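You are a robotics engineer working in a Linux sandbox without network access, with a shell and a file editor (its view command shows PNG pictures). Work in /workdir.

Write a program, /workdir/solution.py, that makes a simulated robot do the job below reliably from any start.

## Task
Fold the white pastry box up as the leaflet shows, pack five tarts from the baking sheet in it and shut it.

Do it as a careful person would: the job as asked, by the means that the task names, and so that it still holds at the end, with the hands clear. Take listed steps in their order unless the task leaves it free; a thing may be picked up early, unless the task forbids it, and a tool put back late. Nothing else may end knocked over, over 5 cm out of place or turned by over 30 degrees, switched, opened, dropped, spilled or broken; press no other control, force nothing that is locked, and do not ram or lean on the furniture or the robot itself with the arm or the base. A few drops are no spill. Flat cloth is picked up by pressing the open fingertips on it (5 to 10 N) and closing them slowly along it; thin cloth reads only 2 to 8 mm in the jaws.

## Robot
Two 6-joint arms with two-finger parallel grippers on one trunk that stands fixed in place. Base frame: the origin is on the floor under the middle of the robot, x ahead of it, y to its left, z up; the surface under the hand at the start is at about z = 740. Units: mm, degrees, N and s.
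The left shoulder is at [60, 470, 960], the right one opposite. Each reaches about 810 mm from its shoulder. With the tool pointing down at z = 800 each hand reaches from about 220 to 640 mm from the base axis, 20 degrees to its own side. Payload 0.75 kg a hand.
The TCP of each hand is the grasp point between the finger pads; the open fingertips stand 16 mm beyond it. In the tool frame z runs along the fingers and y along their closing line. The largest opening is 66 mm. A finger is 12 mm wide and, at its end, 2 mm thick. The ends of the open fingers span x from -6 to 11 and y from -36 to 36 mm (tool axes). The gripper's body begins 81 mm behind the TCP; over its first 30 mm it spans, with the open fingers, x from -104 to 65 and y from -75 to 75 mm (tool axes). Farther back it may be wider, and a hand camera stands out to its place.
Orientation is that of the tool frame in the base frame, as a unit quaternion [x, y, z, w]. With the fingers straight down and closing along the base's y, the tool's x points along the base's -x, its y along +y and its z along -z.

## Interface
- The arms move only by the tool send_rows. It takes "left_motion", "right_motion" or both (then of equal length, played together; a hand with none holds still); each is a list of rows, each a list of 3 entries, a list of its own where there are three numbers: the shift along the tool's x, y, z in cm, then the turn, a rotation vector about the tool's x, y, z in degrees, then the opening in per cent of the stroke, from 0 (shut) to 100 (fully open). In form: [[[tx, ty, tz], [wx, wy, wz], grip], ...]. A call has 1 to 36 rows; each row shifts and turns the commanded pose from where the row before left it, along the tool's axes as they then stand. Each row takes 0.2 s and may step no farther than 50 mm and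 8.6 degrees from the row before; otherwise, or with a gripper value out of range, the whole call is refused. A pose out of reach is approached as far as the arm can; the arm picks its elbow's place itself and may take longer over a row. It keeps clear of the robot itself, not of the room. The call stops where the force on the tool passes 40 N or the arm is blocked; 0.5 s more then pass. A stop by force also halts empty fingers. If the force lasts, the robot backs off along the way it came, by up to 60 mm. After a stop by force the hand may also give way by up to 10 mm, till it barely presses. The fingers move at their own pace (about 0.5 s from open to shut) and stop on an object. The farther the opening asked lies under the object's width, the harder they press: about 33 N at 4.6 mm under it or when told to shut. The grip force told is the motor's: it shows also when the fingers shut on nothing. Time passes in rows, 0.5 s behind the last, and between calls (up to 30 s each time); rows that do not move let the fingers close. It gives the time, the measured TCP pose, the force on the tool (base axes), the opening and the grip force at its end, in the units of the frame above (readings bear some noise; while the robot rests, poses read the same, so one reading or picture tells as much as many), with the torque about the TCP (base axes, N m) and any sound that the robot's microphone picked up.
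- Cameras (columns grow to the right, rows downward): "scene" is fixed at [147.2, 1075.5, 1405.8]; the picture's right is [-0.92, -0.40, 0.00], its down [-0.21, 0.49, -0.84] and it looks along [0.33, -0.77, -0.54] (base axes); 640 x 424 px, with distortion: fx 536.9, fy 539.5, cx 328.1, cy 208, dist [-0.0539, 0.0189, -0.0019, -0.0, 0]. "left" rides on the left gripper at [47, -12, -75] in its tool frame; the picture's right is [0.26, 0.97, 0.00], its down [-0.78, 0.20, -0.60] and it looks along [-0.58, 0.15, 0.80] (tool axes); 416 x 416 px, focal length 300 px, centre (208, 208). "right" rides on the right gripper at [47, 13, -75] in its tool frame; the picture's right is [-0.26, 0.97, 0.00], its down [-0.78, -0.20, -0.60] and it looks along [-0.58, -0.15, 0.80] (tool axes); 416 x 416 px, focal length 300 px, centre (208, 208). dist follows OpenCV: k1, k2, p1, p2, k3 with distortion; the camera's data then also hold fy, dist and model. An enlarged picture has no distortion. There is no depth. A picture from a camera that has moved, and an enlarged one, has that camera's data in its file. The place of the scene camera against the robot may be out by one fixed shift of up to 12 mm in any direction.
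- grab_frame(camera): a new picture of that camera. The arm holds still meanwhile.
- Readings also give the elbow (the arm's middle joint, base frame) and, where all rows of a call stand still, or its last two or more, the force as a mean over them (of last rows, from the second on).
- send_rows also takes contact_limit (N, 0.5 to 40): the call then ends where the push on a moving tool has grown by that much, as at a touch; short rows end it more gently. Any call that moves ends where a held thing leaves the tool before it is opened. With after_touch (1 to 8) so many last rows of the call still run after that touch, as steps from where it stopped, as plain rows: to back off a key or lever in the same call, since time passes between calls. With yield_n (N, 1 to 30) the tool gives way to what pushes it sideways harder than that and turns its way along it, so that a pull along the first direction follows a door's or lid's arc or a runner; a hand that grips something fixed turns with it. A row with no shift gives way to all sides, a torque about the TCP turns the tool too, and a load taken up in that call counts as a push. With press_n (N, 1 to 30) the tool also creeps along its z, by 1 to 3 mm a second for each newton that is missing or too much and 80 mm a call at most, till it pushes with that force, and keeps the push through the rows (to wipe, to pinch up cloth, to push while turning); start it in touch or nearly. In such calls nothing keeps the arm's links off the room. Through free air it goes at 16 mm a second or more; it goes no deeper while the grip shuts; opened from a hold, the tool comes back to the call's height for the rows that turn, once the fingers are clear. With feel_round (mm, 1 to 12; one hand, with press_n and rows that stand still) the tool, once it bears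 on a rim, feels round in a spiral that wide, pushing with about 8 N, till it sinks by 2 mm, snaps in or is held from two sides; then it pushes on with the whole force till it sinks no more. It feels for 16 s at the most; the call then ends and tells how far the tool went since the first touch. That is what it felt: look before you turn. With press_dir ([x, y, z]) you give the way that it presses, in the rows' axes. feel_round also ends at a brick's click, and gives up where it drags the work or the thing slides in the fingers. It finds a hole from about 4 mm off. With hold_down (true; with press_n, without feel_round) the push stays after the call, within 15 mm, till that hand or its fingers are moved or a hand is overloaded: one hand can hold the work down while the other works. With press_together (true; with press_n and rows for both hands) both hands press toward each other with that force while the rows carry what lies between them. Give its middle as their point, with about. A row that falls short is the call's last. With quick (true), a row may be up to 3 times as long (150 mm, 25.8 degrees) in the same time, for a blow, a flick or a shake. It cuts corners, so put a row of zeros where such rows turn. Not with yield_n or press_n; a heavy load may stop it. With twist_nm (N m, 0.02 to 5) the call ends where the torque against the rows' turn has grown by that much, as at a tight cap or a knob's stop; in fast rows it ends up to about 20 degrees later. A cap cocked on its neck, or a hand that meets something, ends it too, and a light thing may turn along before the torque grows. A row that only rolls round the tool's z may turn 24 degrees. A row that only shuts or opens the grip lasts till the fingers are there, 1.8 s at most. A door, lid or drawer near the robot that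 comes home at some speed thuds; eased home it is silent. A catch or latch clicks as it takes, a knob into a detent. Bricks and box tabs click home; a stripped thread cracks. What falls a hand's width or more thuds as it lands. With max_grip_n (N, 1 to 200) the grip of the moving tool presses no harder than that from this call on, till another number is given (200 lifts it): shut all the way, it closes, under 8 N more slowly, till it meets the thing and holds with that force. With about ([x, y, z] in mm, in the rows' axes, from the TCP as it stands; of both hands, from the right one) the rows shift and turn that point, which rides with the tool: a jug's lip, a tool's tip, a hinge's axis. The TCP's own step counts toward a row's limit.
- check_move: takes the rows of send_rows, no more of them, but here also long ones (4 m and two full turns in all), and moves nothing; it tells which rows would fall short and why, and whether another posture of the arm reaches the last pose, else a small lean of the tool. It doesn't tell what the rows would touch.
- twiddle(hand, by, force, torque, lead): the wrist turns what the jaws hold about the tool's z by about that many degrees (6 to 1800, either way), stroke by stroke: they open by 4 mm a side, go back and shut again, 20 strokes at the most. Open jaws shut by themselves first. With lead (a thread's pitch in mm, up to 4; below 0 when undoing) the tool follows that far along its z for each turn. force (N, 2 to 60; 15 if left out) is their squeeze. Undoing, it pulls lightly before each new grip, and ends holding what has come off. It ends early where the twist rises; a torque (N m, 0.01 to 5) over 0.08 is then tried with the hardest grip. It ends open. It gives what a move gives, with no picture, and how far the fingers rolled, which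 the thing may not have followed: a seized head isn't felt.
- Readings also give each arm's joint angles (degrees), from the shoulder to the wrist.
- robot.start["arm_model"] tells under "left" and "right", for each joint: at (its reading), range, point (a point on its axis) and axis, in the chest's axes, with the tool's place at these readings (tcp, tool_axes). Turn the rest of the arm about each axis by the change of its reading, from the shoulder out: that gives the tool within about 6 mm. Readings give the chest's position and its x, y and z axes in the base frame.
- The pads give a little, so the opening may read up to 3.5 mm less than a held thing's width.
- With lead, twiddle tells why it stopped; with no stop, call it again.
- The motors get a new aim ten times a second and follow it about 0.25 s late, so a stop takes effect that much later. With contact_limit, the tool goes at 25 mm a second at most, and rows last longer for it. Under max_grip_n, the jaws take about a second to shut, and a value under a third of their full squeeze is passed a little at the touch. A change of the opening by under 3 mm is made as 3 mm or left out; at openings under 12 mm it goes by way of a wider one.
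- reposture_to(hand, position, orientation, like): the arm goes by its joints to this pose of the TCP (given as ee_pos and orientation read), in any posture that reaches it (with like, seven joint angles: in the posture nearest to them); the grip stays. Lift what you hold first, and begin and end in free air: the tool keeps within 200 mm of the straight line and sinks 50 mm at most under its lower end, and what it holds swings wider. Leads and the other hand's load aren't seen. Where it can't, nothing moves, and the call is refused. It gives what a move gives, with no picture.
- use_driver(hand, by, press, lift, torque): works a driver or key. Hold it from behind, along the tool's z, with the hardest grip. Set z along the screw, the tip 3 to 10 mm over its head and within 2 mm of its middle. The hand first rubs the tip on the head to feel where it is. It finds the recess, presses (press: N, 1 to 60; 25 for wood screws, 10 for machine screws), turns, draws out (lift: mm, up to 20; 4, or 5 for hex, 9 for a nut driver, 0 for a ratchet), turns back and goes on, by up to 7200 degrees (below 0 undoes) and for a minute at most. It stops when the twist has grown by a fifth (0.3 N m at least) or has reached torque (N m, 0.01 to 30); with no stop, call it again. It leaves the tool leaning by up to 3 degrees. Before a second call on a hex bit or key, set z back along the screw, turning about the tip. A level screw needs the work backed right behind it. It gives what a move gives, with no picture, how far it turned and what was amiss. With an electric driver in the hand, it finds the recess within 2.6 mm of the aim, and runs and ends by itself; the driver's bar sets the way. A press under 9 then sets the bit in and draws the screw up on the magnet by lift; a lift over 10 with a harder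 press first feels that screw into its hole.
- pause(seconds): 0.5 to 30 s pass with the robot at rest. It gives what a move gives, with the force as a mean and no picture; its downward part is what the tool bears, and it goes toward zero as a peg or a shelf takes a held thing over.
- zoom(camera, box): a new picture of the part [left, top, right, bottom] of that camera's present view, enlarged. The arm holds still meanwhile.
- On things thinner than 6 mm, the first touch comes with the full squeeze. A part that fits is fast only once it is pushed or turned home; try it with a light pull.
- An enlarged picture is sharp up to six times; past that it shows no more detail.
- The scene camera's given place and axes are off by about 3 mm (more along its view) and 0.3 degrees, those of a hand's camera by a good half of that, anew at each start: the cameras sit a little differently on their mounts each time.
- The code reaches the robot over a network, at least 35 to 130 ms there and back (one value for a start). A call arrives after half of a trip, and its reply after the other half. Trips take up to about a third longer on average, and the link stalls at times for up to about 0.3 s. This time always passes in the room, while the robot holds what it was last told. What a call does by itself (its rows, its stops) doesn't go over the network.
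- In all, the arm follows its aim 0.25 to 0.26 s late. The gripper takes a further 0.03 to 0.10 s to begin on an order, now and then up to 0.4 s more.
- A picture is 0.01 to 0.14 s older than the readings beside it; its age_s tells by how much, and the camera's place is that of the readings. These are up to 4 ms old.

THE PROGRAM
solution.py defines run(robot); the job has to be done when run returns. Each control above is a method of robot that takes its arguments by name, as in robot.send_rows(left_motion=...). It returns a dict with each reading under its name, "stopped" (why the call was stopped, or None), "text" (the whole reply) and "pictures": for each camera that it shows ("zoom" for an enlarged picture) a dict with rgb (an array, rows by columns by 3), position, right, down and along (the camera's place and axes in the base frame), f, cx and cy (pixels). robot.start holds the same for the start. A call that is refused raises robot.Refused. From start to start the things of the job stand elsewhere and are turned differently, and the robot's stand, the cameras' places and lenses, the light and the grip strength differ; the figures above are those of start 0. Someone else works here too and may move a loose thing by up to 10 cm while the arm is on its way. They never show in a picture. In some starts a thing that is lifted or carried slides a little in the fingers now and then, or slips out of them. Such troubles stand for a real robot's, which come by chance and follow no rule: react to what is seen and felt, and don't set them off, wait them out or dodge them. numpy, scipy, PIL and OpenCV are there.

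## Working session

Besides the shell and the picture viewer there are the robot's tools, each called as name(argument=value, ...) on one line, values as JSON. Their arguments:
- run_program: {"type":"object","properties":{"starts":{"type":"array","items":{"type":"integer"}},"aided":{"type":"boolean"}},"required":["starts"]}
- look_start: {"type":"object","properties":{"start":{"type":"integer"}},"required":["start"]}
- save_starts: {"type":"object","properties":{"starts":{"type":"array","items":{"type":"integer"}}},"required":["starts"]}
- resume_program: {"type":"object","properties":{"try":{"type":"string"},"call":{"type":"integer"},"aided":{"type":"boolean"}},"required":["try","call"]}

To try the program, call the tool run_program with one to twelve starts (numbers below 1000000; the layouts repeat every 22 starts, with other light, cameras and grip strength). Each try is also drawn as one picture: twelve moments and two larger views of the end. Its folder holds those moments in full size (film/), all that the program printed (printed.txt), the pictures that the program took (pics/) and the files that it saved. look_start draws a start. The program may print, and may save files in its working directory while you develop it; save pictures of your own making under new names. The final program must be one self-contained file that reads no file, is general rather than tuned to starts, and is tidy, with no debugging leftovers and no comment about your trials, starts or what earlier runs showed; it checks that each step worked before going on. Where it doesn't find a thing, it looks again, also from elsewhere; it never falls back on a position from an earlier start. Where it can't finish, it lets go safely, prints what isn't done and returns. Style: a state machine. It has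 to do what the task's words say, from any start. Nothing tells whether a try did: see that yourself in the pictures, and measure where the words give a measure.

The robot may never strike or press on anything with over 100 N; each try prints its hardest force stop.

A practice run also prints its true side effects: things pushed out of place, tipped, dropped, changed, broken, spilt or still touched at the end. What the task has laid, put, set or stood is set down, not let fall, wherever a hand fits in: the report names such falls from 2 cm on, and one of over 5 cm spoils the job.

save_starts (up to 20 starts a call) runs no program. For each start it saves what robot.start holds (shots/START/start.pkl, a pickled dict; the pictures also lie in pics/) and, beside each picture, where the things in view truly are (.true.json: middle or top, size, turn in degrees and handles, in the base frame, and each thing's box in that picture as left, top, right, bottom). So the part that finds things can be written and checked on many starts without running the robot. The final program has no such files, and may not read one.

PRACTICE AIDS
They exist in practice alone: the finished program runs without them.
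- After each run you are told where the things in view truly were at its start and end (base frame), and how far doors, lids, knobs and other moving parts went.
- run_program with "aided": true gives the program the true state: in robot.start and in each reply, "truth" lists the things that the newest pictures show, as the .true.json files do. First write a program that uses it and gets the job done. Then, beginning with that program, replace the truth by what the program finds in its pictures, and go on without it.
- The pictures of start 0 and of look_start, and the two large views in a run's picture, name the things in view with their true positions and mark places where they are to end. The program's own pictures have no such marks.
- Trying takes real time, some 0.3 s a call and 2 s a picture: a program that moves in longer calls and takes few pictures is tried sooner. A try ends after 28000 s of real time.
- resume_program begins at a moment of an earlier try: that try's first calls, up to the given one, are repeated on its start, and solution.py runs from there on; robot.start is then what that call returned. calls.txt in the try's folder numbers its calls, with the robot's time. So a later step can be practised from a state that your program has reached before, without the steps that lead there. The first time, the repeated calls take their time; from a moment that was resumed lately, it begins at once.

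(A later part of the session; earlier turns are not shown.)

```bash
cd /workdir; cat src/d_hands.py dev/h.py dev/calib.py dev/e21.py dev/b.sh
```

```text
# ---------------------------------------------------------------- what the hands can do

FINGER = (FULL_GAP + TIP_THICKNESS) / 2


def touch(frame, point, turn, push=(0, 0, 0), opening=None, offset=0.0):
    """A stop with the fingertips, or the one at this offset along the closing line, on a point of the frame."""
    tip = np.array([TIP_X, offset, TIP_Z])
    return Stop(frame @ pose(point - turn @ tip, turn), opening, frame[:3, :3] @ push, tip)


def reaching(hand, point, yaw=0, least=0):
    """The tool's turn that leans away from the shoulder just enough to reach a point near the table."""
    way = point[:2] - (60, 470 * SIGN[hand])
    return tool(yaw, max(least, np.degrees(np.arcsin(np.clip((np.linalg.norm(way) - 550) / 216, 0, 1)))), bearing(way))


def crease_frame(box, name, along=0.0):
    """A frame on a crease of the floor: x runs along the crease, y outward and z up."""
    axis = AXES[INDEX[name]]
    return box @ from_axes(PIVOTS[INDEX[name]] + along * np.abs(axis), axis, np.cross((0, 0, 1), axis), (0, 0, 1))


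def polar(angle, radial, tangential=0.0):
    """In a crease's frame: so far along a panel that stands at this angle, and so far toward its inner face."""
    return np.r_[0, radial * unit(angle) + tangential * unit(angle + 90)]


class Hands(Rig):
    """Moves of both hands at the box."""
    HOLD = 20

    def __init__(self, robot):
        super().__init__(robot)
        self.holding = None

    @property
    def box(self):
        return self.belief.box_pose()

    def way_out(self, hand, mm=90):
        """Back along the fingers to this height over the table, then away from the other hand."""
        place = self.bound_for(hand)
        way = -place[:3, 2] if place[2, 2] < -0.7 else np.array([0, 0, 1])
        up = pose(way * max(0, TABLE + mm - place[2, 3]) / way[2]) @ place
        return [up, pose((0, SIGN[hand] * np.clip(130 - SIGN[hand] * up[1, 3], 0, 90), 0)) @ up]

    def rise(self, mm=90):
        self.holding = None
        self.together({hand: self.way_out(hand, mm) for hand in HANDS})

    def inspect(self, target=(0, 0, 0), distance=330):
        """Stand back and look with all cameras, widening the search till the box is made out."""
        self.rise()
        target = apply(self.box, target)
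        self.travel({'left': self.viewpoint('left', tool(-24, 12, -24), target, distance),
                     'right': self.viewpoint('right', tool(100, 20, 90), target, distance)}, FULL_GAP, max_grip_n=200)
        shots = [self.view('left'), self.view('right'), self.close_up(target, 260)]
        for mm, degrees in ((6, 3), (15, 8)):
            self.belief.doubt_box(mm, degrees)
            if self.belief.survey(shots) > 1:
                return
        raise Trouble('the box is not in sight')

    def grasp(self, name, tip, way, flip=1, back=0.0, opening=None, **angles):
        """A stop with the fingers on both faces of a panel, pointing along it to a place given in the flat blank."""
        folded = np.array([angles.get(other, self.belief.angle(other)) for other in PANELS])
        z, y = np.r_[unit(way), 0], np.array([0, 0, flip])
        turn = np.array([np.cross(y, z), y, z]).T
        return touch(self.box @ panel_frames(folded)[INDEX[name]], np.r_[tip, 0] - back * z, turn, opening=opening)

    def hold(self, hand, spot, lean=33, yaw=0, toward=None):
        """Pin the floor to the table with the shut fingers."""
        box, turn = self.box, tool(yaw, lean, toward or -75 * SIGN[hand])
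        self.travel({hand: touch(box, (*spot, 110), turn).place}, 0, max_grip_n=200)
        self.move(hand, touch(box, (*spot, 12), turn))
        self.settle(hand)
        self.move(hand, touch(box, (*spot, 3), turn), touch(box, (*spot, 3), turn, (0, 0, -self.HOLD)), mm=5)
        self.holding = hand

    def work(self, hand, stops, mm=5, **options):
        """Move one hand through these stops while the holding hand leans against its push."""
        plans = {hand: self.plan(hand, stops, mm)}
        if self.holding:
            arm, place = self.arms[self.holding], self.bound_for(self.holding)
            plans[self.holding] = [(arm.goal, Stop(place, push=np.r_[-0.6 * wrench[:2], -self.HOLD]).wrench, 0)
                                   for _, wrench, _ in plans[hand]]
        self.play(plans, **options)

    def follow(self, hand, stops, limit=12):
        """Work through the stops one by one, pushing harder by what the hand has stayed behind."""
        arm, extra = self.arms[hand], np.zeros(3)
        for stop in stops:
            lever = stop.place[:3, :3] @ TIP
            stop.wrench = stop.wrench + np.r_[extra, np.cross(lever, extra)]
            self.work(hand, [stop])
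            J = arm.kinematics.jacobian(arm.q)[1][:3]
            behind = apply(stop.place, TIP) - apply(self.at(hand), TIP)
            extra = extra + 0.5 * np.linalg.solve(J / arm.STIFFNESS @ J.T, behind)
            extra /= max(1, np.linalg.norm(extra) / limit)
            self.probe(f'x{extra.round()}')

    def drag(self, spots, goal, press=9):
        """Press open fingertips on these spots of the card and slide the box to the goal pose."""
        box, ways = self.box, {}
        for hand, spot in spots.items():
            way = apply(goal, (*spot, 0)) - apply(box, (*spot, 0))
            push = 0.3 * press * way / (np.linalg.norm(way) + 1) - (0, 0, press)

            def at(frame, w, force=(0, 0, 0)):
                point = apply(frame, (*spot, w))
                return touch(np.eye(4), point, reaching(hand, point, least=18 * (len(spots) - 1)), force, 0)
            ways[hand] = [[at(box, 100), at(box, 14)], [at(box, 2.5), at(box, 2.5, (0, 0, -press))],
                          [at(frame, 2.5, push) for frame in [box] + between(box, goal, 10, 2)]
                          + [at(goal, 2.5, (0, 0, -press)), at(goal, 14)]]
        self.travel({hand: way[0][0].place for hand, way in ways.items()}, 0, max_grip_n=200)
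        for part, mm in enumerate((35, 5, 15)):
            self.together({hand: way[part] for hand, way in ways.items()}, mm, max_grip_n=200)
        self.belief.expect_box(*goal[:2, 3], bearing(goal[:2, 0]), 8, 3 if len(spots) > 1 else 12)

    def aside(self, hand):
        self.travel({hand: pose((300, 270 * SIGN[hand], 970), tool(-30 * SIGN[hand]))})

    def place_box(self, x, y):
        """Slide the box to a place with its lid pointing ahead: from afar with one hand, then with both."""
        for _ in range(4):
            here, heading = self.box[:3, 3], bearing(self.box[:2, 0])
            if np.hypot(here[0] - x, here[1] - y) < 14 and abs(heading) < 5:
                return
            if np.hypot(here[0] - x, here[1] - y) > 70 or abs(heading) < 3:
                self.aside('right')
                self.drag({'left': (0, 0) if self.belief.angle('sideL') > 30 else (30, 0)}, pose((x, y, here[2]), rz(heading)))
            else:
                hand = 'left' if heading > 0 else 'right'
                self.drag({hand: (160, 60 * SIGN[hand]), OTHER[hand]: (-15, -35 * SIGN[hand])}, pose((x, y, here[2])))
            self.inspect()
        raise Trouble('the box does not stay where it is pushed')

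    def poke(self, hand, frame, turn, finger, length, push, lift, end):
        """Lift a flat panel by the friction of one open fingertip on its edge."""
        def at(point, force=(0, 0, 0)):
            return touch(frame, np.array(point, float), turn, force, FULL_GAP, finger * FULL_GAP / 2)
        self.travel({hand: at((0, length + 5, 100)).place}, FULL_GAP, max_grip_n=200)
        self.move(hand, at((0, length + 5, 10)))
        self.settle(hand)
        self.move(hand, at((0, length + 5, -1)), at((0, length + 5, -1), (0, 0, -4)), mm=4)
        stops = [at((0, length, -1), force) for force in ((0, -0.5 * push, -4), (0, -push, -3), (0, -push, -1))]
        for a in np.r_[3:19:3, 22:end + 1:5]:
            force = (0, -push * np.interp(a, (25, 60), (1, 0.7)), lift * np.interp(a, (0, 12, 25, 50), (0, 1, 1, 0)))
            stops.append(at(polar(a, length, -1), force))
        self.work(hand, stops + [at(polar(end, length + 6)), at(polar(end - 10, length + 18))], 9)

    def raise_side(self, hand, along=-10):
        sign, name = SIGN[hand], 'sideL' if hand == 'left' else 'sideR'
        frame, turn = crease_frame(self.box, name, along), tool(90 - 90 * sign, 50, -90)

        def at(point, force=(0, 0, 0)):
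            return touch(frame, np.array(point, float), turn, force, FULL_GAP, sign * FINGER)
        self.aside(hand)
        self.hold(OTHER[hand], (along, -32 * sign), 28)
        if self.belief.angle(name) < 15:
            self.poke(hand, frame, tool(90 - 90 * sign, 9, -90), sign, 45, 12, 4.5, 57)
            self.probe('poked')
        self.move(hand, at((0, 66, 50)), max_grip_n=200)
        self.work(hand, [at((0, 60, 6)), at((0, 40, 6))], 12)
        self.work(hand, [at(polar(a, 32, -4), polar(a, 0, min(7, a / 8))) for a in range(30, 143, 7)])
        self.wait(6)
        self.probe('over')
        self.work(hand, [at(polar(a, 32, -4)) for a in range(128, 60, -10)] + [at((0, 35, 45)), at((0, 35, 80))], 10)
        self.belief.expect_angle(name, 50, 26)

    def turn_ears(self, ears):
        """Pinch two ears at opposite corners; each hand turns its ear in while the other steadies the box."""
        def at(hand, angle, back=0, opening=None):
            tip = (106 if 'B' in ears[hand] else -106, 126.5 * SIGN[hand])
            return self.grasp(ears[hand], tip, -90 * SIGN[hand], -np.sign(tip[0] * tip[1]), back, opening, **{ears[hand]: angle})
        angles = {hand: self.belief.angle(ears[hand]) for hand in HANDS}
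        self.travel({hand: at(hand, angles[hand], 95).place for hand in HANDS}, 28)
        self.together({hand: [at(hand, angles[hand], 24)] for hand in HANDS})
        self.settle(*HANDS, mm=2.5)
        self.together({hand: [at(hand, angles[hand])] for hand in HANDS}, 10)
        self.grip(HANDS, 0)
        self.probe('pinched')
        for hand in HANDS:
            if angles[hand] < 72:
                self.move(hand, *[at(hand, a) for a in np.linspace(angles[hand], 156, 24)], degrees=8)
                self.wait(5)
                self.probe(ears[hand])
                self.move(hand, *[at(hand, a) for a in np.linspace(149, 74, 11)], degrees=8)
                angles[hand] = 74
                self.belief.expect_angle(ears[hand], 50, 28)
        self.grip(HANDS, 24)
        self.together({hand: [at(hand, angles[hand], 70)] for hand in HANDS}, 20)

    def raise_front(self):
        self.aside('left')
        self.hold('right', (12, -28), 26, 0, 90)
        self.poke('left', crease_frame(self.box, 'front', 0), tool(180, 9, -90), -1, 94.8, 10, 3.5, 62)
        self.belief.expect_angle('front', 25, 20)

    def roll_front(self):
        frame, start = crease_frame(self.box, 'front', 25), self.belief.angle('front')

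        def at(point, lean, force=(0, 0, 0), opening=14):
            return touch(frame, np.array(point, float), tool(0, lean, -90), force, opening, -opening / 2 - 1.2)
        self.aside('left')
        self.hold('right', (35, -20), 28, -90, 85)
        edge = polar(start, 94.8)
        self.travel({'left': at(edge + (0, 22, 70), 0).place}, 14)
        self.move('left', at(edge + (0, 22, -14), 0), at(edge + (0, 10, -14), 0))
        self.work('left', [at(polar(a, 94.8, -1.5) + (0, 5, -12), 0, polar(a, 0, 3.5))
                           for a in np.linspace(start, 90, 12)], 12)
        self.wait(2)
        self.probe('up')
        hinge, stops = polar(90, 45), []
        for a in range(100, 181, 16):
            point = hinge + polar(a, 38, -3)
            stops.append(at(point, 0, polar(min(180, a + 30), 0, 8), np.interp(a, (120, 175), (14, 44))))
        for a in range(195, 256, 15):
            point = hinge + polar(180, 7) + polar(a, 31, -2.5)
            stops.append(at(point, 0, (0, 0, -12 * np.cos(np.radians(a - 190))), 2 - point[1]))
        self.follow('left', stops[:4])
        self.holding = None
        self.move('right', *self.way_out('right'))
        self.probe('alone')
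        self.follow('left', stops[4:])
        self.move('left', touch(frame, np.array([0, -3.5, 13]), tool(), opening=0))
        self.grip(['left'], 0, 5)
        self.probe('squeezed')
        self.grip(['left'], 26)
        self.move('left', touch(frame, np.array([0, -3.5, 80]), tool()), mm=15)
        for name in ('front', 'top', 'inner'):
            self.belief.expect_angle(name, 70, 20)

# ---- dev harness
import pickle, time, os, glob, traceback
np.set_printoptions(precision=1,suppress=True,linewidth=220)
def log(*a):
    with open('log.txt','a') as f: print(*a,file=f)
class Counted:
    def __init__(s,r): s.r=r; s.n=0; s.start=r.start; s.Refused=r.Refused; s.truth=[]; s.known={}; G[0]=s
    def __getattr__(s,k):
        def f(**kw):
            out=getattr(s.r,k)(**kw); s.n+=1
            if out.get('pictures') and 'truth' in out:
                s.truth=out['truth']; s.known.update({t['name']:t for t in s.truth})
            snd=[l for l in out.get('text','').split('\n') if not l.startswith(('left_','right_','clock','chest','taken','stops so far')) and 'allow a turn' not in l]
            if snd and k not in('zoom','grab_frame'): log('   >>',s.n,str(snd)[:230])
            return out
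        return f
TN={'sideL':'left side','sideR':'right side','earFL':'left front ear','earFR':'right front ear','earBL':'left back ear','earBR':'right back ear','front':'front wall','top':'wall top','inner':'inner wall','back':'back wall','lid':'lid','flap':'lid flap','wingL':'left lid wing','wingR':'right lid wing'}
def tang(g,n): return g.robot.known.get('white pastry box '+TN[n],{}).get('now',0)
def tbox(g):
    t=g.robot.known.get('white pastry box'); return f"[{t['centre'][0]:.0f},{t['centre'][1]:.0f},{t['yaw']+90:.0f}"+(f",tilt{t['tilt']}]" if t['tilt'] else ']') if t else '[?]'
def tstr(g,names=TN): return tbox(g)+' '+' '.join(f'{n}={tang(g,n):.0f}' for n in names if abs(tang(g,n))>1.5)
def bstr(g):
    b=g.belief
    return f"box{b.x[b.BOX][[0,1,5]].round()}{tbox(g)} "+' '.join(f'{n}={tang(g,n):.0f}'+(f'(seen {b.angle(n):.0f}{"" if b.sure(n) else "?"})' if abs(b.angle(n)-tang(g,n))>3 or not b.sure(n) else '') for n in TN if max(abs(b.angle(n)),abs(tang(g,n)))>2.5)
_survey=Belief.survey; NPIC=[0]; G=[None]
def overlay(b,shots,h=480):
    ims=[]
    for v,q in shots:
        k=h/v.size[1]; im=cv2.resize((255*(v.rgb/255)**.8).astype(np.uint8),None,fx=k,fy=k,interpolation=cv2.INTER_AREA); _,p,t,o,c=v.edges(b._seen_box(v,q,b.x),b.angles)
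        for px in v.pixels(p): cv2.circle(im,tuple(int(a) for a in (px+.5)*k),1,(255,0,0),-1)
        ims.append(im[:h])
    return np.hstack(ims)[...,::-1]
def survey(s,shots):
    NPIC[0]+=1
    if len(shots)>1: pickle.dump(dict(x=s.x.copy(),P=s.P.copy(),mounts=s.mounts,kin={h:k.__dict__ for h,k in s.arms.items()},known=G[0].known,shots=[(v.camera,dict(rgb=v.rgb,position=v.told[:3,3],right=v.told[:3,0],down=v.told[:3,1],along=v.told[:3,2],f=v.focal[0],fy=v.focal[1],cx=v.centre[0]+.5,cy=v.centre[1]+.5),q) for v,q in shots]),open(f'survey{NPIC[0]:03d}.pkl','wb'))
    n=_survey(s,shots); cv2.imwrite(f'fit{NPIC[0]:03d}.jpg',overlay(s,shots))
    if n<len(shots): log(f'   survey {NPIC[0]}: {n} of {len(shots)} fit')
    return n
Belief.survey=survey
def mark(g,name):
    b=g.belief; r=g.robot
    pickle.dump(dict(n=r.n,known=r.known,x=b.x,P=b.P,mounts=b.mounts,kin={h:k.__dict__ for h,k in b.arms.items()},arms={h:{k:v for k,v in a.__dict__.items() if k!='kinematics'} for h,a in g.arms.items()},extra={k:v for k,v in g.__dict__.items() if k not in('robot','belief','arms','reply','scene')}),open(f'mark_{name}.pkl','wb'))
    log(f'MARK {name} call {r.n} t={g.reply["clock"]:.0f}',bstr(g))
def restore(robot,run,name,cls=None):
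    d=pickle.load(open(glob.glob(f'/workdir/runs/{run}*/mark_{name}.pkl')[0],'rb')); cls=cls or Hands
    g=cls.__new__(cls); g.robot=Counted(robot); g.robot.n=d['n']; g.robot.known=d.get('known',{}); g.reply=robot.start; b=g.belief=Belief.__new__(Belief)
    b.x,b.P,b.mounts,b.arms=d['x'],d['P'],d['mounts'],{}; g.arms={}
    for h in HANDS:
        k=b.arms[h]=Kinematics.__new__(Kinematics); k.__dict__=d['kin'][h]; g.arms[h]=Arm(k); g.arms[h].__dict__.update(d['arms'][h])
    g.__dict__.update(d['extra']); g.scene=View('scene',g.robot.grab_frame(camera='scene')['pictures']['scene'])
    return g
def which(robot,runs,name):
    """the mark among these runs whose hands stand where this resumed try begins"""
    best=(1e9,None)
    for f in sum([glob.glob(f'/workdir/runs/{r}*/mark_{name}.pkl') for r in runs.split()],[]):
        d=pickle.load(open(f,'rb')); best=min(best,(sum(np.abs(np.degrees(d['arms'][h]['q'])-np.array(robot.start[h+'_joint angles'])[Kinematics.JOINTS]).sum() for h in HANDS),f.split('/')[-2]))
    log('from',best[1],name,round(best[0],1)); return best[1]
def shot(g,tag,pt=(0,0,30),w=170):
    v=g.close_up(apply(g.box,pt),w)[0]
    im=(255*(v.rgb/255)**.7).astype(np.uint8); NPIC[0]+=1; cv2.putText(im,f'{NPIC[0]} {tag}',(5,20),0,.6,(255,255,0),2)
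    cv2.imwrite(f'snap{NPIC[0]:03d}.jpg',im[...,::-1])
LAST={}; SHOT=[True]
def probe(g,tag,**k):
    if SHOT[0]: shot(g,tag,**k)
    g.robot.grab_frame(camera='scene')
    Bi=inv(g.box); o=[]
    for h in HANDS:
        a=g.arms[h]
        if g.at(h)[2,3]<860 or np.abs(a.wrench).max()>0: o.append(f"{h[0]}:lag{apply(Bi@g.bound_for(h),(2,0,16))-apply(Bi@g.at(h),(2,0,16))} F{np.array(g.reply[h+'_wrist_force']).round()} g{a.gap:.0f}")
    ch=[n for n in TN if abs(tang(g,n)-LAST.get(n,0))>2.5]; LAST.update({n:tang(g,n) for n in ch})
    log(f'  {NPIC[0]}',tag,tbox(g),*[f'{n}={tang(g,n):.0f}' for n in ch],*o)
Hands.probe=probe
def step(g,name,f,*a,look=(),**k):
    try: f(*a,**k)
    except Trouble as e: log('TROUBLE',e); g.probe('trouble')
    g.inspect(*look); mark(g,name)
def guarded(f):
    def run(robot):
        try: f(robot)
        except Exception: log(traceback.format_exc()[-700:])
    return run
def keep(g,hand,name):
    v,q=g.view(hand); pickle.dump(dict(pic=dict(rgb=v.rgb,position=v.told[:3,3],right=v.told[:3,0],down=v.told[:3,1],along=v.told[:3,2],f=v.focal[0],cx=208,cy=208),camera=g.belief.camera_pose(v,q),truth=g.robot.truth,gap=g.arms[hand].gap,hand=hand),open(f'keep_{name}.pkl','wb'))
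PARK={'left':pose([300,400,980],tool(-20)),'right':pose([330,-250,980],tool(20))}
def calib(g):
    b=g.belief; v=View('scene',g.robot.start['pictures']['scene']); p,sc=find_blank(v,v.told)
    b.expect_box(*p,8,3); b.survey([(v,None)])
    g.swing('right',PARK['right']); g.swing('left',g.viewpoint('left',tool(-20),apply(b.box_pose(),(0,0,0)),300))
    for h,views in (('left',[(-20,0,0,(0,0),300),(20,20,180,(-40,40),220),(-60,10,-60,(120,-40),230),(-100,15,-100,(0,-60),230),(30,20,-90,(-20,-20),250),(0,0,0,(0,-60),170)]),
                    ('right',[(75,25,70,(0,-40),380),(30,30,70,(60,-80),260),(120,25,70,(-30,-60),280),(75,15,70,(-30,-110),260)])):
        for yaw,lean,tw,t,d in views:
            T=g.viewpoint(h,tool(yaw,lean,tw),apply(b.box_pose(),(*t,0)),d)
            try: g.move(h,T,mm=42,degrees=7.5)
            except Trouble as e: log(e); continue
            f=g.look(h)
            if not f: log(h,'no fit')
        g.move(h,PARK[h])
def park(g):
    g.move('right',g.viewpoint('right',tool(45,-15,45),np.array([440,-130,745.]),370)); keep(g,'right','over')
    t=g.robot.known['baking sheet']; S=pose((*t['centre'][:2],740),rz(t['yaw'])); tarts=np.array([x['centre'] for x in g.robot.truth if x['name']=='tart'])
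    g.move('right',g.viewpoint('right',tool(45,-10,45),S[:3,3],300)); keep(g,'right','sheet')
    corners=apply(S,[(a*85,b*125,0) for a in (1,-1) for b in (1,-1)]); shift=np.array([400-S[0,3],min(0,-215-corners[:,1].max()),0])
    best=(-1e9,)
    for n,(a,b) in ((0,(83,0)),(0,(83,39)),(0,(83,-39)),(180,(-83,0)),(180,(-83,39)),(180,(-83,-39)),(90,(0,123)),(-90,(0,-123))):
        inner=apply(S,np.r_[np.array([a,b])-12*unit(n),0]); room=np.linalg.norm(tarts[:,:2]-inner[:2],axis=1).min()
        best=max(best,(min(room,48)*10-apply(S,(a,b,0))[1],n,a,b))
    _,n,a,b=best; yaw=(n+t['yaw']+90-30+90)%180-90+30; turn=tool(yaw); p=apply(S,(a,b,5)); W=np.eye(4); log('sheet',t['centre'],t['yaw'],'grip',a,b,'yaw',yaw,'shift',shift)
    g.move('right',touch(W,p+(0,0,70),turn,opening=26),touch(W,p+(0,0,15),turn),max_grip_n=200); g.settle('right')
    g.move('right',touch(W,p,turn),touch(W,p,turn,(0,0,-4)),mm=4); g.grip(['right'],0,2); g.probe('rim',pt=apply(inv(g.box),p))
    g.move('right',touch(W,p,turn),touch(W,p+shift,turn),mm=12); g.probe('parked',pt=apply(inv(g.box),p+shift)); g.grip(['right'],20)
    g.move('right',touch(W,p+shift+(0,0,80),turn),g.viewpoint('right',tool(10,-10,10),S[:3,3]+shift,300)); keep(g,'right','parked'); t=g.robot.known['baking sheet']; log('sheet',t['centre'],t['yaw'])
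    g.move('right',PARK['right'])
@guarded
def run(robot):
    g=restore(robot,which(robot,'038','ears1'),'ears1')
    g.place_box(440,20); log(bstr(g))
    step(g,'poked',g.raise_front,look=[(-40,0,0)])
    if g.belief.angle('front')>15: step(g,'rolled',g.roll_front)
#!/bin/bash
cd /workdir; cat src/[a-d]_* dev/h.py dev/calib.py $(for f in "$@"; do echo dev/$f.py; done) > solution.py; python -m py_compile solution.py
```

```bash
cd /workdir; cat src/b_vision.py
```

```text
# ---------------------------------------------------------------- pictures

def sample(image, pixels):
    pixels = pixels.astype(np.float32)
    return cv2.remap(image, pixels[..., 0], pixels[..., 1], cv2.INTER_LINEAR, borderMode=cv2.BORDER_REPLICATE)


class View:
    """A picture, with the measures that tell how well a model's edges lie on it."""

    def __init__(self, camera, picture):
        self.camera, self.rgb = camera, picture['rgb']
        self.told = from_axes(picture['position'], picture['right'], picture['down'], picture['along'])
        self.focal = np.array([picture['f'], picture.get('fy', picture['f'])])
        self.centre = np.array([picture['cx'], picture['cy']]) - 0.5
        self.size = np.array(self.rgb.shape[1::-1])
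        if 'dist' in picture:
            K = np.array([[self.focal[0], 0, self.centre[0]], [0, self.focal[1], self.centre[1]], [0, 0, 1]])
            self.rgb = cv2.undistort(self.rgb, K, np.array(picture['dist'], float))
        self.light = cv2.GaussianBlur(self.rgb[..., 0].astype(np.float32) + 12, (0, 0), 0.7)
        self.slopes = {}
        soft = cv2.GaussianBlur(self.rgb.astype(np.float32), (0, 0), 1.2) + 8
        self.green = np.float32(np.log(soft[..., 1] ** 2 / (soft[..., 0] * soft[..., 2])) > 0.33)
        dark = np.uint8((soft.max(2) < 0.36 * np.percentile(soft[..., 0], 97)) & (self.green == 0))
        self.dark = np.float32(cv2.dilate(cv2.erode(dark, np.ones((7, 7))), np.ones((13, 13))))

    def slope(self, blur):
        """The direction in which the picture turns lighter, at this blur; short where it hardly does."""
        if blur not in self.slopes:
            smooth = cv2.GaussianBlur(np.log(self.light), (0, 0), blur)
            slope = np.dstack([cv2.Sobel(smooth, cv2.CV_32F, 1, 0), cv2.Sobel(smooth, cv2.CV_32F, 0, 1)]) / 8
            slope /= np.maximum(np.linalg.norm(slope, axis=2, keepdims=True), 0.06 / blur)
            slope[[0, -1]] = slope[:, [0, -1]] = 0
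            self.slopes[blur] = slope
        return self.slopes[blur]

    def pixels(self, points):
        return points[..., :2] / np.maximum(points[..., 2:], 1) * self.focal + self.centre

    def inside(self, points, margin=3):
        pixels = self.pixels(points)
        return (points[..., 2] > 25) & (pixels > margin).all(-1) & (pixels < self.size - 1 - margin).all(-1)

    def normals(self, points, tangent, outward):
        pixels = self.pixels(points)
        along, out = self.pixels(points + tangent) - pixels, self.pixels(points + outward) - pixels
        normal = along[..., ::-1] * (1, -1) / (np.linalg.norm(along, axis=-1, keepdims=True) + 1e-9)
        return normal * np.sign((normal * out).sum(-1, keepdims=True))

    def edges(self, box, angles, skip=()):
        """The model's edge samples in the picture, for the box's pose in the camera's frame.

        Panels that hang on the creases in skip are left out, and so is what the dark hands hide.
        """
        panel, points, tangent, outward, cut = visible_edges(angles, inv(box)[:3, 3])
        points, tangent, outward = apply(box, points), tangent @ box[:3, :3].T, outward @ box[:3, :3].T
        keep = self.inside(points) & ~CARRIED[panel][:, list(skip)].any(1)
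        keep[keep] = sample(self.dark, self.pixels(points[None, keep]))[0] < 0.5 if keep.any() else False
        return panel[keep], points[keep], tangent[keep], outward[keep], cut[keep]

    def support(self, points, tangent, outward, blur=2):
        """From 0 to 1 for each sample: how plainly the picture turns darker outward there."""
        fall = -(sample(self.slope(blur), self.pixels(points)) * self.normals(points, tangent, outward)).sum(-1)
        return np.clip(fall, 0, 1) ** 4

    def evidence(self, box, angles, crease):
        """How much the picture speaks for the panels on this crease: edges for them, bare table against."""
        panel, points, tangent, outward, cut = self.edges(box, angles)
        own = cut & CARRIED[panel, crease]
        if not own.any():
            return 0.0
        bare = sample(self.green, self.pixels((points - 5 * outward)[None, own]))
        return (self.support(points[None, own], tangent[None, own], outward[None, own]) - 0.2 - bare).sum()

    def best_move(self, box, angles, moves, skip, blur=2):
        """The one of these moves (in the camera's frame) that lays the cut edges best on the picture."""
        _, points, tangent, outward, cut = self.edges(box, angles, skip)
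        pick = np.nonzero(cut)[0][::max(1, cut.sum() // 150)]
        if not len(pick):
            return np.eye(4)
        R = moves[:, :3, :3].transpose(0, 2, 1)
        score = self.support(points[pick] @ R + moves[:, None, :3, 3], tangent[pick] @ R, outward[pick] @ R, blur)
        return moves[score.sum(1).argmax()]

    def offsets(self, pixels, normal, cut, reach):
        """How far along each normal the picture's edge lies, and how much that counts."""
        steps = np.arange(-reach - 1, reach + 1.01, 0.5)
        line = pixels[:, None] + steps[:, None] * normal[:, None]
        profile = sum(sample(self.light, line + k * normal[:, None, ::-1] * (1, -1)) for k in (-1.5, 0, 1.5))
        fall = (profile[:, :-2] - profile[:, 2:]) / profile.max(1, keepdims=True)
        fall, steps = np.where(cut[:, None], fall, np.abs(fall)), steps[2:-2]
        before, here, after = fall[:, :-2], fall[:, 1:-1], fall[:, 2:]
        merit = ((here >= before) & (here > after)) * np.minimum(here, 0.12) * np.exp(-0.7 * (steps / reach) ** 2)
        best = np.arange(len(pixels)), merit.argmax(1)
        a, b, c = before[best], here[best], after[best]
        offset = steps[best[1]] + np.clip(0.25 * (a - c) / np.minimum(a - 2 * b + c, -1e-6), -0.5, 0.5)
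        return offset, np.clip((b - 0.015) / 0.06, 0, 1) * (merit[best] > 0) * np.where(cut, 1, 0.3)

    def fit(self, box, prior_box, prior_angles, prior_information, skip):
        """Pull the model's edges onto the picture's. Gives pose, angles, their information and the matches."""
        angles = prior_angles
        for reach in (9, 6, 6, 4, 3, 3, 2.5):
            panel, points, tangent, outward, cut = self.edges(box, angles, skip)
            if len(panel) < 10:
                return None
            normal = self.normals(points, tangent, outward)
            offset, weight = self.offsets(self.pixels(points), normal, cut, reach)
            pull = normal * self.focal / points[:, 2:]
            pull = np.c_[pull, -(pull * points[:, :2]).sum(1) / points[:, 2]]
            frames = box @ panel_frames(angles)
            axes = np.einsum('kij,kj->ki', frames[:, :3, :3], AXES)
            pivots = np.einsum('kij,kj->ki', frames[:, :3, :3], PIVOTS) + frames[:, :3, 3]
            swing = np.einsum('ni,nki->nk', pull, np.cross(axes, points[:, None] - pivots)) * CARRIED[panel]
            J = np.c_[pull, np.cross(points, pull), np.radians(swing)]
            strayed = np.r_[to_twist(box @ inv(prior_box)), angles - prior_angles]
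            step = np.zeros(J.shape[1])
            for k in (2, 4, 6, 8):
                trust = J.T * weight / (1 + ((offset - J @ step) / max(0.6, reach / k)) ** 2) ** 2
                step = np.linalg.solve(trust @ J + prior_information, trust @ offset - prior_information @ strayed)
            box, angles = from_twist(step) @ box, angles + step[6:]
        matched = (np.abs(offset - J @ step) < 1.2) & (weight > 0.2)
        return Fit(box, angles, trust @ J, panel, self.pixels(points), matched)

    def from_above(self, camera, height, low, high, cell):
        """The picture laid on a level plane (rows along y, columns along x), and where it has data."""
        x, y = np.meshgrid(np.arange(low[0], high[0], cell), np.arange(low[1], high[1], cell))
        points = apply(inv(camera), np.dstack([x, y, np.full(x.shape, height)]))
        return sample(self.rgb, self.pixels(points)).astype(np.float32), self.inside(points)


class Fit:
    def __init__(self, box, angles, information, panel, pixels, matched):
        self.box, self.angles, self.information = box, angles, information
        self.panel, self.pixels, self.matched = panel, pixels, matched

    def count(self, name):
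        return int(self.matched[self.panel == INDEX[name]].sum())


def find_blank(view, camera):
    """The flat blank's x, y and heading anywhere on the table, with the share of its outline that shows."""
    low, high, cell, radius = np.array([-150, -650]), np.array([1050, 950]), 4.0, 80
    top, seen = view.from_above(camera, TABLE + 2 * HALF_CARD, low, high, cell)
    top = cv2.GaussianBlur(top, (0, 0), 0.8) + 8
    greenness = np.log(top[..., 1] ** 2 / (top[..., 0] * top[..., 2]))
    green = (seen & (greenness > 0.3)).astype(np.float32)
    pale = (seen & (greenness < 0.3) & (top[..., 0] > 1.3 * np.median(top[..., 0][green > 0]))).astype(np.float32)
    shape = MASKS.max(0)
    best = (-np.inf,)
    for heading in range(-180, 180, 3):
        A = rz(heading)[:2, :2] / cell
        body = cv2.warpAffine(shape, np.c_[A, radius - A @ MASK_ORIGIN], (2 * radius + 1,) * 2)
        near = np.ones((7, 7), np.uint8)
        inner, outer = np.float32(body - cv2.erode(body, near)), np.float32(cv2.dilate(body, near) - body)
        score = cv2.filter2D(pale - green, -1, inner - outer + 0.15 * body, borderType=cv2.BORDER_CONSTANT)
        score /= (inner + outer + 0.15 * body).sum()
        row, col = np.unravel_index(score.argmax(), score.shape)
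        best = max(best, (float(score[row, col]), low[0] + col * cell, low[1] + row * cell, heading))
    return best[1:], best[0]


# ---------------------------------------------------------------- what is known

class Belief:
    """A Kalman filter over the errors of arms and cameras, the box's pose and its creases' angles."""
    OFFSETS = {'left': slice(0, 6), 'right': slice(15, 21)}
    BASE = {'left': slice(6, 9), 'right': slice(21, 24)}
    MOUNT = {'left': slice(9, 15), 'right': slice(24, 30), 'scene': slice(30, 36)}
    BOX, ANGLES = slice(36, 42), slice(42, 42 + len(PANELS))
    VIEW_NOISE = np.r_[[0.3] * 3, np.radians([0.07] * 3), [0.3] * len(PANELS)]

    def __init__(self, start):
        chest = np.array(start['chest position'])
        self.arms = {hand: Kinematics(start['arm_model'][hand], chest) for hand in HANDS}
        self.mounts = {hand: inv(self.arms[hand].tcp) @ View(hand, start['pictures'][hand]).told for hand in HANDS}
        arm = np.r_[np.radians([1, 1, 1, 2, 3, 3]), [4] * 3, [1.7] * 3, np.radians([0.2] * 3)]
        spread = np.r_[arm, arm, [8] * 3, np.radians([0.35] * 3), 1, 1, 0.05, 0.01, 0.01, 1, [0.01] * len(PANELS)]
        self.x, self.P = np.zeros(len(spread)), np.diag(spread ** 2)
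        self.x[self.BOX][2] = TABLE + HALF_CARD

    def tool_pose(self, hand, q, x=None):
        x = self.x if x is None else x
        return pose(x[self.BASE[hand]]) @ self.arms[hand].forward(q + x[self.OFFSETS[hand]])

    def joints_for(self, hand, goal, near):
        offsets = self.x[self.OFFSETS[hand]]
        q, miss = self.arms[hand].inverse(pose(-self.x[self.BASE[hand]]) @ goal, near + offsets)
        return q - offsets, miss

    def camera_pose(self, view, q, x=None):
        x = self.x if x is None else x
        mounted = view.told if q is None else self.tool_pose(view.camera, q, x) @ self.mounts[view.camera]
        return mounted @ from_twist(x[self.MOUNT[view.camera]])

    def box_pose(self, x=None):
        b = (self.x if x is None else x)[self.BOX]
        return pose(b[:3], rz(b[5]) @ ry(b[4]) @ rx(b[3]))

    @property
    def angles(self):
        return self.x[self.ANGLES]

    def angle(self, name):
        return self.angles[INDEX[name]]

    def _reset(self, i, value, spread):
        self.x[i], self.P[i], self.P[:, i] = value, 0, 0
        self.P[i, i] = spread ** 2

    def expect_box(self, x, y, heading, mm, degrees):
        for k, value, spread in ((0, x, mm), (1, y, mm), (5, heading, degrees)):
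            self._reset(self.BOX.start + k, value, spread)

    def doubt_box(self, mm, degrees):
        for k, spread in ((0, mm), (1, mm), (5, degrees)):
            self.P[self.BOX.start + k, self.BOX.start + k] += spread ** 2

    def expect_angle(self, name, value, spread):
        self._reset(self.ANGLES.start + INDEX[name], value, spread)

    def _seen_box(self, view, q, x):
        return inv(self.camera_pose(view, q, x)) @ self.box_pose(x)

    def _sensitivity(self, view, q, x):
        back = inv(self._seen_box(view, q, x))
        H = np.zeros((6 + len(PANELS), len(x)))
        H[6:, self.ANGLES] = np.eye(len(PANELS))
        for i, nudge in enumerate(np.eye(len(x))[:self.ANGLES.start] * 1e-5):
            H[:6, i] = to_twist(self._seen_box(view, q, x + nudge) @ back) / 1e-5
        return H

    def _search_turn(self, view, box, span, skip):
        steps = np.arange(-span, span + 0.01, 0.7)
        turns = rot(np.radians([(a, b, c) for a in steps for b in steps for c in steps[::3]]))
        wrist = np.array([0, 0, -60.0])
        moves = np.array([pose(wrist - R @ wrist, R) for R in turns])
        return view.best_move(box, self.angles, moves, skip) @ box

    def _search_place(self, view, box, mm, degrees, skip):
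        steps = np.linspace(-1, 1, 19)
        while True:
            cell = max(mm, 2 * degrees) / 9
            moves = np.array([pose(turn=rz(turn)) for turn in degrees * steps])[:, None].repeat(len(steps) ** 2, 1)
            moves[:, :, :2, 3] = mm * np.dstack(np.meshgrid(steps, steps)).reshape(-1, 2)
            blur = max(2, round(0.6 * cell * view.focal[0] / np.linalg.norm(box[:3, 3])))
            box = view.best_move(box, self.angles, box @ moves.reshape(-1, 4, 4) @ inv(box), skip, blur) @ box
            if cell < 3:
                return box
            mm, degrees = 2.5 * cell, 1.2 * cell

    def _doubtful(self):
        return np.nonzero(np.diag(self.P)[self.ANGLES] > 4 ** 2)[0]

    def _search_angle(self, shots, boxes, i):
        """The angle of one crease that all pictures together speak for most, with that evidence."""
        span = 2 * np.sqrt(np.diag(self.P)[self.ANGLES][i])
        values = self.angles[i] + np.linspace(-span, span, int(span / 1.2) + 1)
        scores = [sum(view.evidence(box, np.where(np.arange(len(PANELS)) == i, value, self.angles), i)
                      for (view, _), box in zip(shots, boxes)) for value in values]
        best = np.argmax(scores - 2 * ((values - self.angles[i]) / span) ** 2)
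        return values[best], scores[best]

    def measure(self, view, q):
        """Fit the box to a picture, leaving out the panels that are in doubt. Gives None if it does not fit."""
        box = prior = self._seen_box(view, q, self.x)
        H = self._sensitivity(view, q, self.x)
        S = H @ self.P @ H.T + np.diag(self.VIEW_NOISE ** 2)
        spread, skip = np.sqrt(np.diag(self.P))[self.BOX], self._doubtful()
        tilt = np.degrees(np.sqrt(np.diag(H[3:6, :36] @ self.P[:36, :36] @ H[3:6, :36].T))).max()
        if tilt > 1.2:
            box = self._search_turn(view, box, 8.4, skip)
        elif spread[:2].max() > 3.5:
            box = self._search_place(view, box, 2 * spread[:2].max(), 2 * spread[5], skip)
        fit = view.fit(box, prior, self.angles.copy(), np.linalg.inv(S), skip)
        return fit if fit and fit.matched.sum() >= max(25, 0.5 * len(fit.matched)) else None

    def survey(self, shots):
        """Learn from pictures of one moment: first the box's place, then the creases in doubt.

        Gives the number of pictures that fit. A crease that none of them shows stays in doubt.
        """
        def learn():
            fitting = 0
            for view, q in shots:
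                fit = self.measure(view, q)
                if fit:
                    self.absorb(view, q, fit)
                    fitting += 1
            return fitting
        fitting, doubtful = learn(), self._doubtful()
        if fitting and len(doubtful):
            boxes = [self._seen_box(view, q, self.x) for view, q in shots]
            for i in doubtful:
                value, evidence = self._search_angle(shots, boxes, i)
                if evidence > 4:
                    self._reset(self.ANGLES.start + i, value, 3)
            learn()
        return fitting

    def sure(self, name):
        return INDEX[name] not in self._doubtful()

    def absorb(self, view, q, fit):
        """Take a fit into the filter."""
        x = self.x
        for _ in range(2):
            H = self._sensitivity(view, q, x)
            S = H @ self.P @ H.T + np.diag(self.VIEW_NOISE ** 2)
            gain = self.P @ H.T @ np.linalg.inv(S)
            surprise = np.r_[to_twist(fit.box @ inv(self._seen_box(view, q, x))), fit.angles - x[self.ANGLES]]
            x = self.x + gain @ (surprise + H @ (x - self.x))
        P = self.P - gain @ (S - np.linalg.inv(np.linalg.inv(S) + fit.information)) @ gain.T
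        self.x, self.P = x, (P + P.T) / 2
```

```bash
cd /workdir; cat runs/040*/log.txt; ls runs/040*/; cat dev/sheet.py; cat dev/dry.py; cat dev/d1.py; nproc; free -g
```

```text
from 038_start15 ears1 0.6
box[429.  17.   1.][426,17,1] sideL=81 sideR=84 earFL=74 earFR=74 earBL=73 earBR=74
   >> 186 ['stopped in row 5 (right hand): the force on the tool passed its limit at 40 N (the readings are from after the stop); the commanded pose is now the measured one']
TROUBLE a move was stopped: stopped in row 5 (right hand): the force on the tool passed its limit at 40 N (the readings are from after the stop); the commanded pose is now the measured one
  2 trouble [432,11,-1] sideL=81 sideR=84 earFL=74 earFR=74 earBL=74 earBR=74 l:lag[0. 0. 0.] F[ 4. -6.  1.] g66 r:lag[0. 0. 0.] F[4. 3. 0.] g0
MARK poked call 193 t=311 box[435.   9.  -1.][432,11,-1] sideL=81 sideR=84 earFL=74 earFR=74 earBL=74 earBR=74
calls.txt
film
film.png
fit001.jpg
fit003.jpg
log.txt
mark_poked.pkl
pics
printed.txt
snap002.jpg
solution.py
survey001.pkl
survey003.pkl
import sys,glob,cv2,numpy as np
# sheet.py run pattern cols width [indices]
d=sorted(glob.glob(f'runs/{sys.argv[1]}*'))[-1]; fs=sorted(glob.glob(f'{d}/{sys.argv[2]}*.jpg'),key=lambda f:int(''.join(c for c in f.split('/')[-1] if c.isdigit()))); c=int(sys.argv[3]); w=int(sys.argv[4])
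if len(sys.argv)>5:
    keep=[int(x) for x in sys.argv[5:]]; fs=[f for f in fs if int(''.join(c for c in f.split('/')[-1] if c.isdigit())) in keep]
ims=[cv2.imread(f) for f in fs]; ims=[cv2.resize(i,(w,int(i.shape[0]*w/i.shape[1])),interpolation=cv2.INTER_AREA) for i in ims]; h=max(i.shape[0] for i in ims)
W=np.zeros((h*((len(ims)+c-1)//c),w*c,3),np.uint8)
for k,(i,f) in enumerate(zip(ims,fs)):
    if 'fit' in f.split('/')[-1]: cv2.putText(i,f.split('/')[-1][3:-4],(5,15),0,.5,(0,255,255),1)
    W[k//c*h:k//c*h+i.shape[0],k%c*w:k%c*w+w]=i
cv2.imwrite('dev/v.png',W)
import pickle,sys,glob,numpy as np
from scipy.spatial import cKDTree
exec(''.join(open(f).read() for f in sorted(glob.glob('src/[a-f]_*')))); np.set_printoptions(precision=0,suppress=True,linewidth=200)
def boxpts(x,y,z,d=7):
    a=[np.linspace(*r,max(2,int(abs(r[1]-r[0])/d)+1)) for r in (x,y,z)]; P=np.stack(np.meshgrid(*a,indexing='ij'),-1); m=np.ones(P.shape[:3],bool); m[1:-1,1:-1,1:-1]=0; return P[m]
BODY=np.vstack([boxpts((-25,25),(-75,75),(-103,-81)),boxpts((25,65),(-26,26),(-98,-74)),boxpts((-110,-62),(-23,23),(-142,-97)),boxpts((-62,-30),(-18,18),(-140,-108)),boxpts((-33,25),(-30,30),(-135,-103)),boxpts((-36,36),(-36,36),(-225,-135),10)])
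def finger():
    o=[]
    for z in np.arange(16,-82,-5.):
        d=16-z; th=min(2.5+.4*d,30); x0=max(-3-.48*d,-35); x1=min(7+.25*d+(8 if d>62 else 0),30)
        if d>78: x0,x1=-20,20
        o+=[(x,y,z) for x in np.linspace(x0,x1,max(3,int((x1-x0)/6))) for y in (0,th)]+[(x,th/2,z) for x in (x0,x1)]
    return np.array(o)
FP=finger()
def cloud(g,h,q,gap,skip=0):
    T=g.belief.tool_pose(h,q); f=FP[FP[:,2]<=16-skip]+(0,gap/2,0); _,pts,_=g.belief.arms[h].chain(q); w=apply(T,(0,0,-200)); e=pts[2]+(pts[3]-pts[2])*0; d=(w-e)/np.linalg.norm(w-e); a=np.cross(d,(0,0,1)); a/=np.linalg.norm(a); b=np.cross(a,d)
    arm=[w-d*s+32*(a*c+b*n) for s in range(-20,260,14) for c,n in map(unit,range(0,360,30))]
    return np.vstack([apply(T,np.vstack([BODY,f,f*(1,-1,1)])),arm])
PP=[(np.argwhere(m[::3,::3])[:,::-1]*3-MASK_ORIGIN) for m in MASKS]
class R: start=pickle.load(open('shots/0/start.pkl','rb'))
def dry(cls):
    class D(cls):
        def __init__(s):
            cls.__init__(s,R); s.rec={}; s.rows=0
            for a in s.arms.values(): a.gap=66
        def note(s,k,v,info=''):
            if k not in s.rec or v<s.rec[k][0]: s.rec[k]=(v,f'{s.rows}{info}')
        def play(s,plans,**o):
            for k in range(max(map(len,plans.values()))):
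                s.rows+=1
                for h,rows in plans.items():
                    a=s.arms[h]; q,a.wrench,a.opening=rows[min(k,len(rows)-1)]; s.note('-jstep',-np.degrees(np.abs(q-a.q).max()),h[0]); a.q=a.goal=q; a.gap=a.opening
                    m=np.degrees(np.minimum(q-a.kinematics.limits[:,0],a.kinematics.limits[:,1]-q)); s.note('limit',m.min(),f'{h[0]}j{m.argmin()}'); s.note('sing',abs(np.degrees(q[4])),h[0]+str(np.degrees(q)))
                    s.note('reach',612-np.linalg.norm(apply(s.at(h),(0,0,-200))-(60,470*SIGN[h],960)),h[0])
                C={h:cloud(s,h,a.q,a.opening,25) for h,a in s.arms.items()}
                d=cKDTree(C['left']).query(C['right'],distance_upper_bound=150)[0]; p=C['right'][d.argmin()]; s.note('hands',d.min(),f"b{apply(inv(s.box),p)}l{apply(inv(s.at('left')),p)}r{apply(inv(s.at('right')),p)}".replace('.','').replace('  ',' '))
                fr=s.box@panel_frames(s.belief.angles)
                for h in plans:
                    c=C[h]; s.note('table',c[:,2].min()-740,h[0]); s.note('platform',np.hypot(np.maximum(c[:,0]-182,0),np.maximum(c[:,2]-833,0)).min(),h[0]); t=cKDTree(c)
                    for i,n in enumerate(PANELS):
                        if n not in s.ignore: s.note('card',t.query(apply(fr[i],np.c_[PP[i],np.zeros(len(PP[i]))]),distance_upper_bound=60)[0].min()-1.5,h[0]+n)
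        ignore=()
        def settle(s,*a,**k): pass
        def wait(s,t): s.rows+=int(t*5)
        def probe(s,*a,**k): pass
        def look(s,h): return True
        def view(s,h): pass
        def close_up(s,*a): pass
        def swing(s,h,T): a=s.arms[h]; a.q=a.goal=s.posture(h,T)
        def set(s,**k):
            for n,v in k.items(): s.belief.expect_angle(n,v,1)
        def do(s,name,f,*a,ignore=(),**k):
            s.rec={}; s.rows=0; s.ignore=ignore; err=''
            try: f(*a,**k)
            except Trouble as e: err=e
            lim={'-jstep':-16,'limit':12,'sing':15,'reach':25,'hands':45,'table':8,'platform':25,'card':15}
            print(f'{name} [{s.rows}]',*[f'{k}={v:.0f}@{i}' for k,(v,i) in s.rec.items() if v<lim[k]],err)
    g=D(); g.belief.survey=lambda shots:3; g.belief.expect_box(375,40,0,1,1); g.swing('left',pose([300,400,980],tool(-20))); g.swing('right',pose([330,-250,980],tool(20))); return g
def best_hold(g,hand,f,us,vs,states=({},),leans=(10,18,26,34),yaws=range(-180,180,30),towards=(45,65,85,105),top=5):
    """search holder poses against the sweep of the other hand during f (run with a dummy hold)"""
    sweep=[]; hold,play=g.hold,g.play; on=[0]; saved=g.belief.x.copy()
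    def h2(*a,**k): on[0]=1
    def p2(plans,**o):
        play(plans,**o); a=OTHER[hand]
        if on[0] and a in plans: sweep.extend(cloud(g,a,q,op)[::2] for q,w,op in plans[a][::2])
    g.aside(hand); g.hold,g.play=h2,p2; g.ignore=PANELS; f(); g.hold,g.play=hold,play; T=cKDTree(np.vstack(sweep)); card=[]
    for st in states:
        g.belief.x=saved.copy(); g.set(**st); fr=g.box@panel_frames(g.belief.angles); card+=[apply(fr[i],np.c_[PP[i],np.zeros(len(PP[i]))]) for i in range(1,len(PANELS))]
    g.belief.x=saved; card=np.vstack(card); Cd=cKDTree(card[card[:,2]>748]); out=[]
    for u in us:
     for v in vs:
      for lean in leans:
       for tw in towards:
        for yaw in yaws:
            try: q=g.posture(hand,touch(g.box,np.array([u,v,2.]),tool(yaw,lean,-tw*SIGN[hand])).place)
            except Trouble: continue
            k=g.arms[hand].kinematics; m=np.degrees(np.minimum(q-k.limits[:,0],k.limits[:,1]-q)).min()
            if m<9 or q[4]<.3: continue
            c=cloud(g,hand,q,0); dh=T.query(c,distance_upper_bound=90)[0].min(); dc=Cd.query(c,distance_upper_bound=60)[0].min()-1.5
            out.append((round(min(dh,2.5*dc),1),u,v,lean,yaw,-tw*SIGN[hand],'hand',round(min(dh,90)),'card',round(min(dc,60)),'lim',round(m)))
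    for o in sorted(out,reverse=True)[:top]: print('   ',*o)
exec(open('dev/dry.py').read())
g=dry(Hands); g.belief.expect_box(440,20,0,1,1); g.do('look',g.inspect)
g.set(sideL=85,sideR=85,earFL=80,earFR=80,earBL=90,earBR=90)
g.do('poke',g.raise_front,ignore=('floor',)); g.set(front=32); g.do('look',g.inspect)
g.do('roll',g.roll_front,ignore=('floor','front','top','inner')); g.set(front=90,top=90,inner=90); g.do('look',g.inspect)
2
               total        used        free      shared  buff/cache   available
Mem:               3           0           3           0           0           3
Swap:              0           0           0
```

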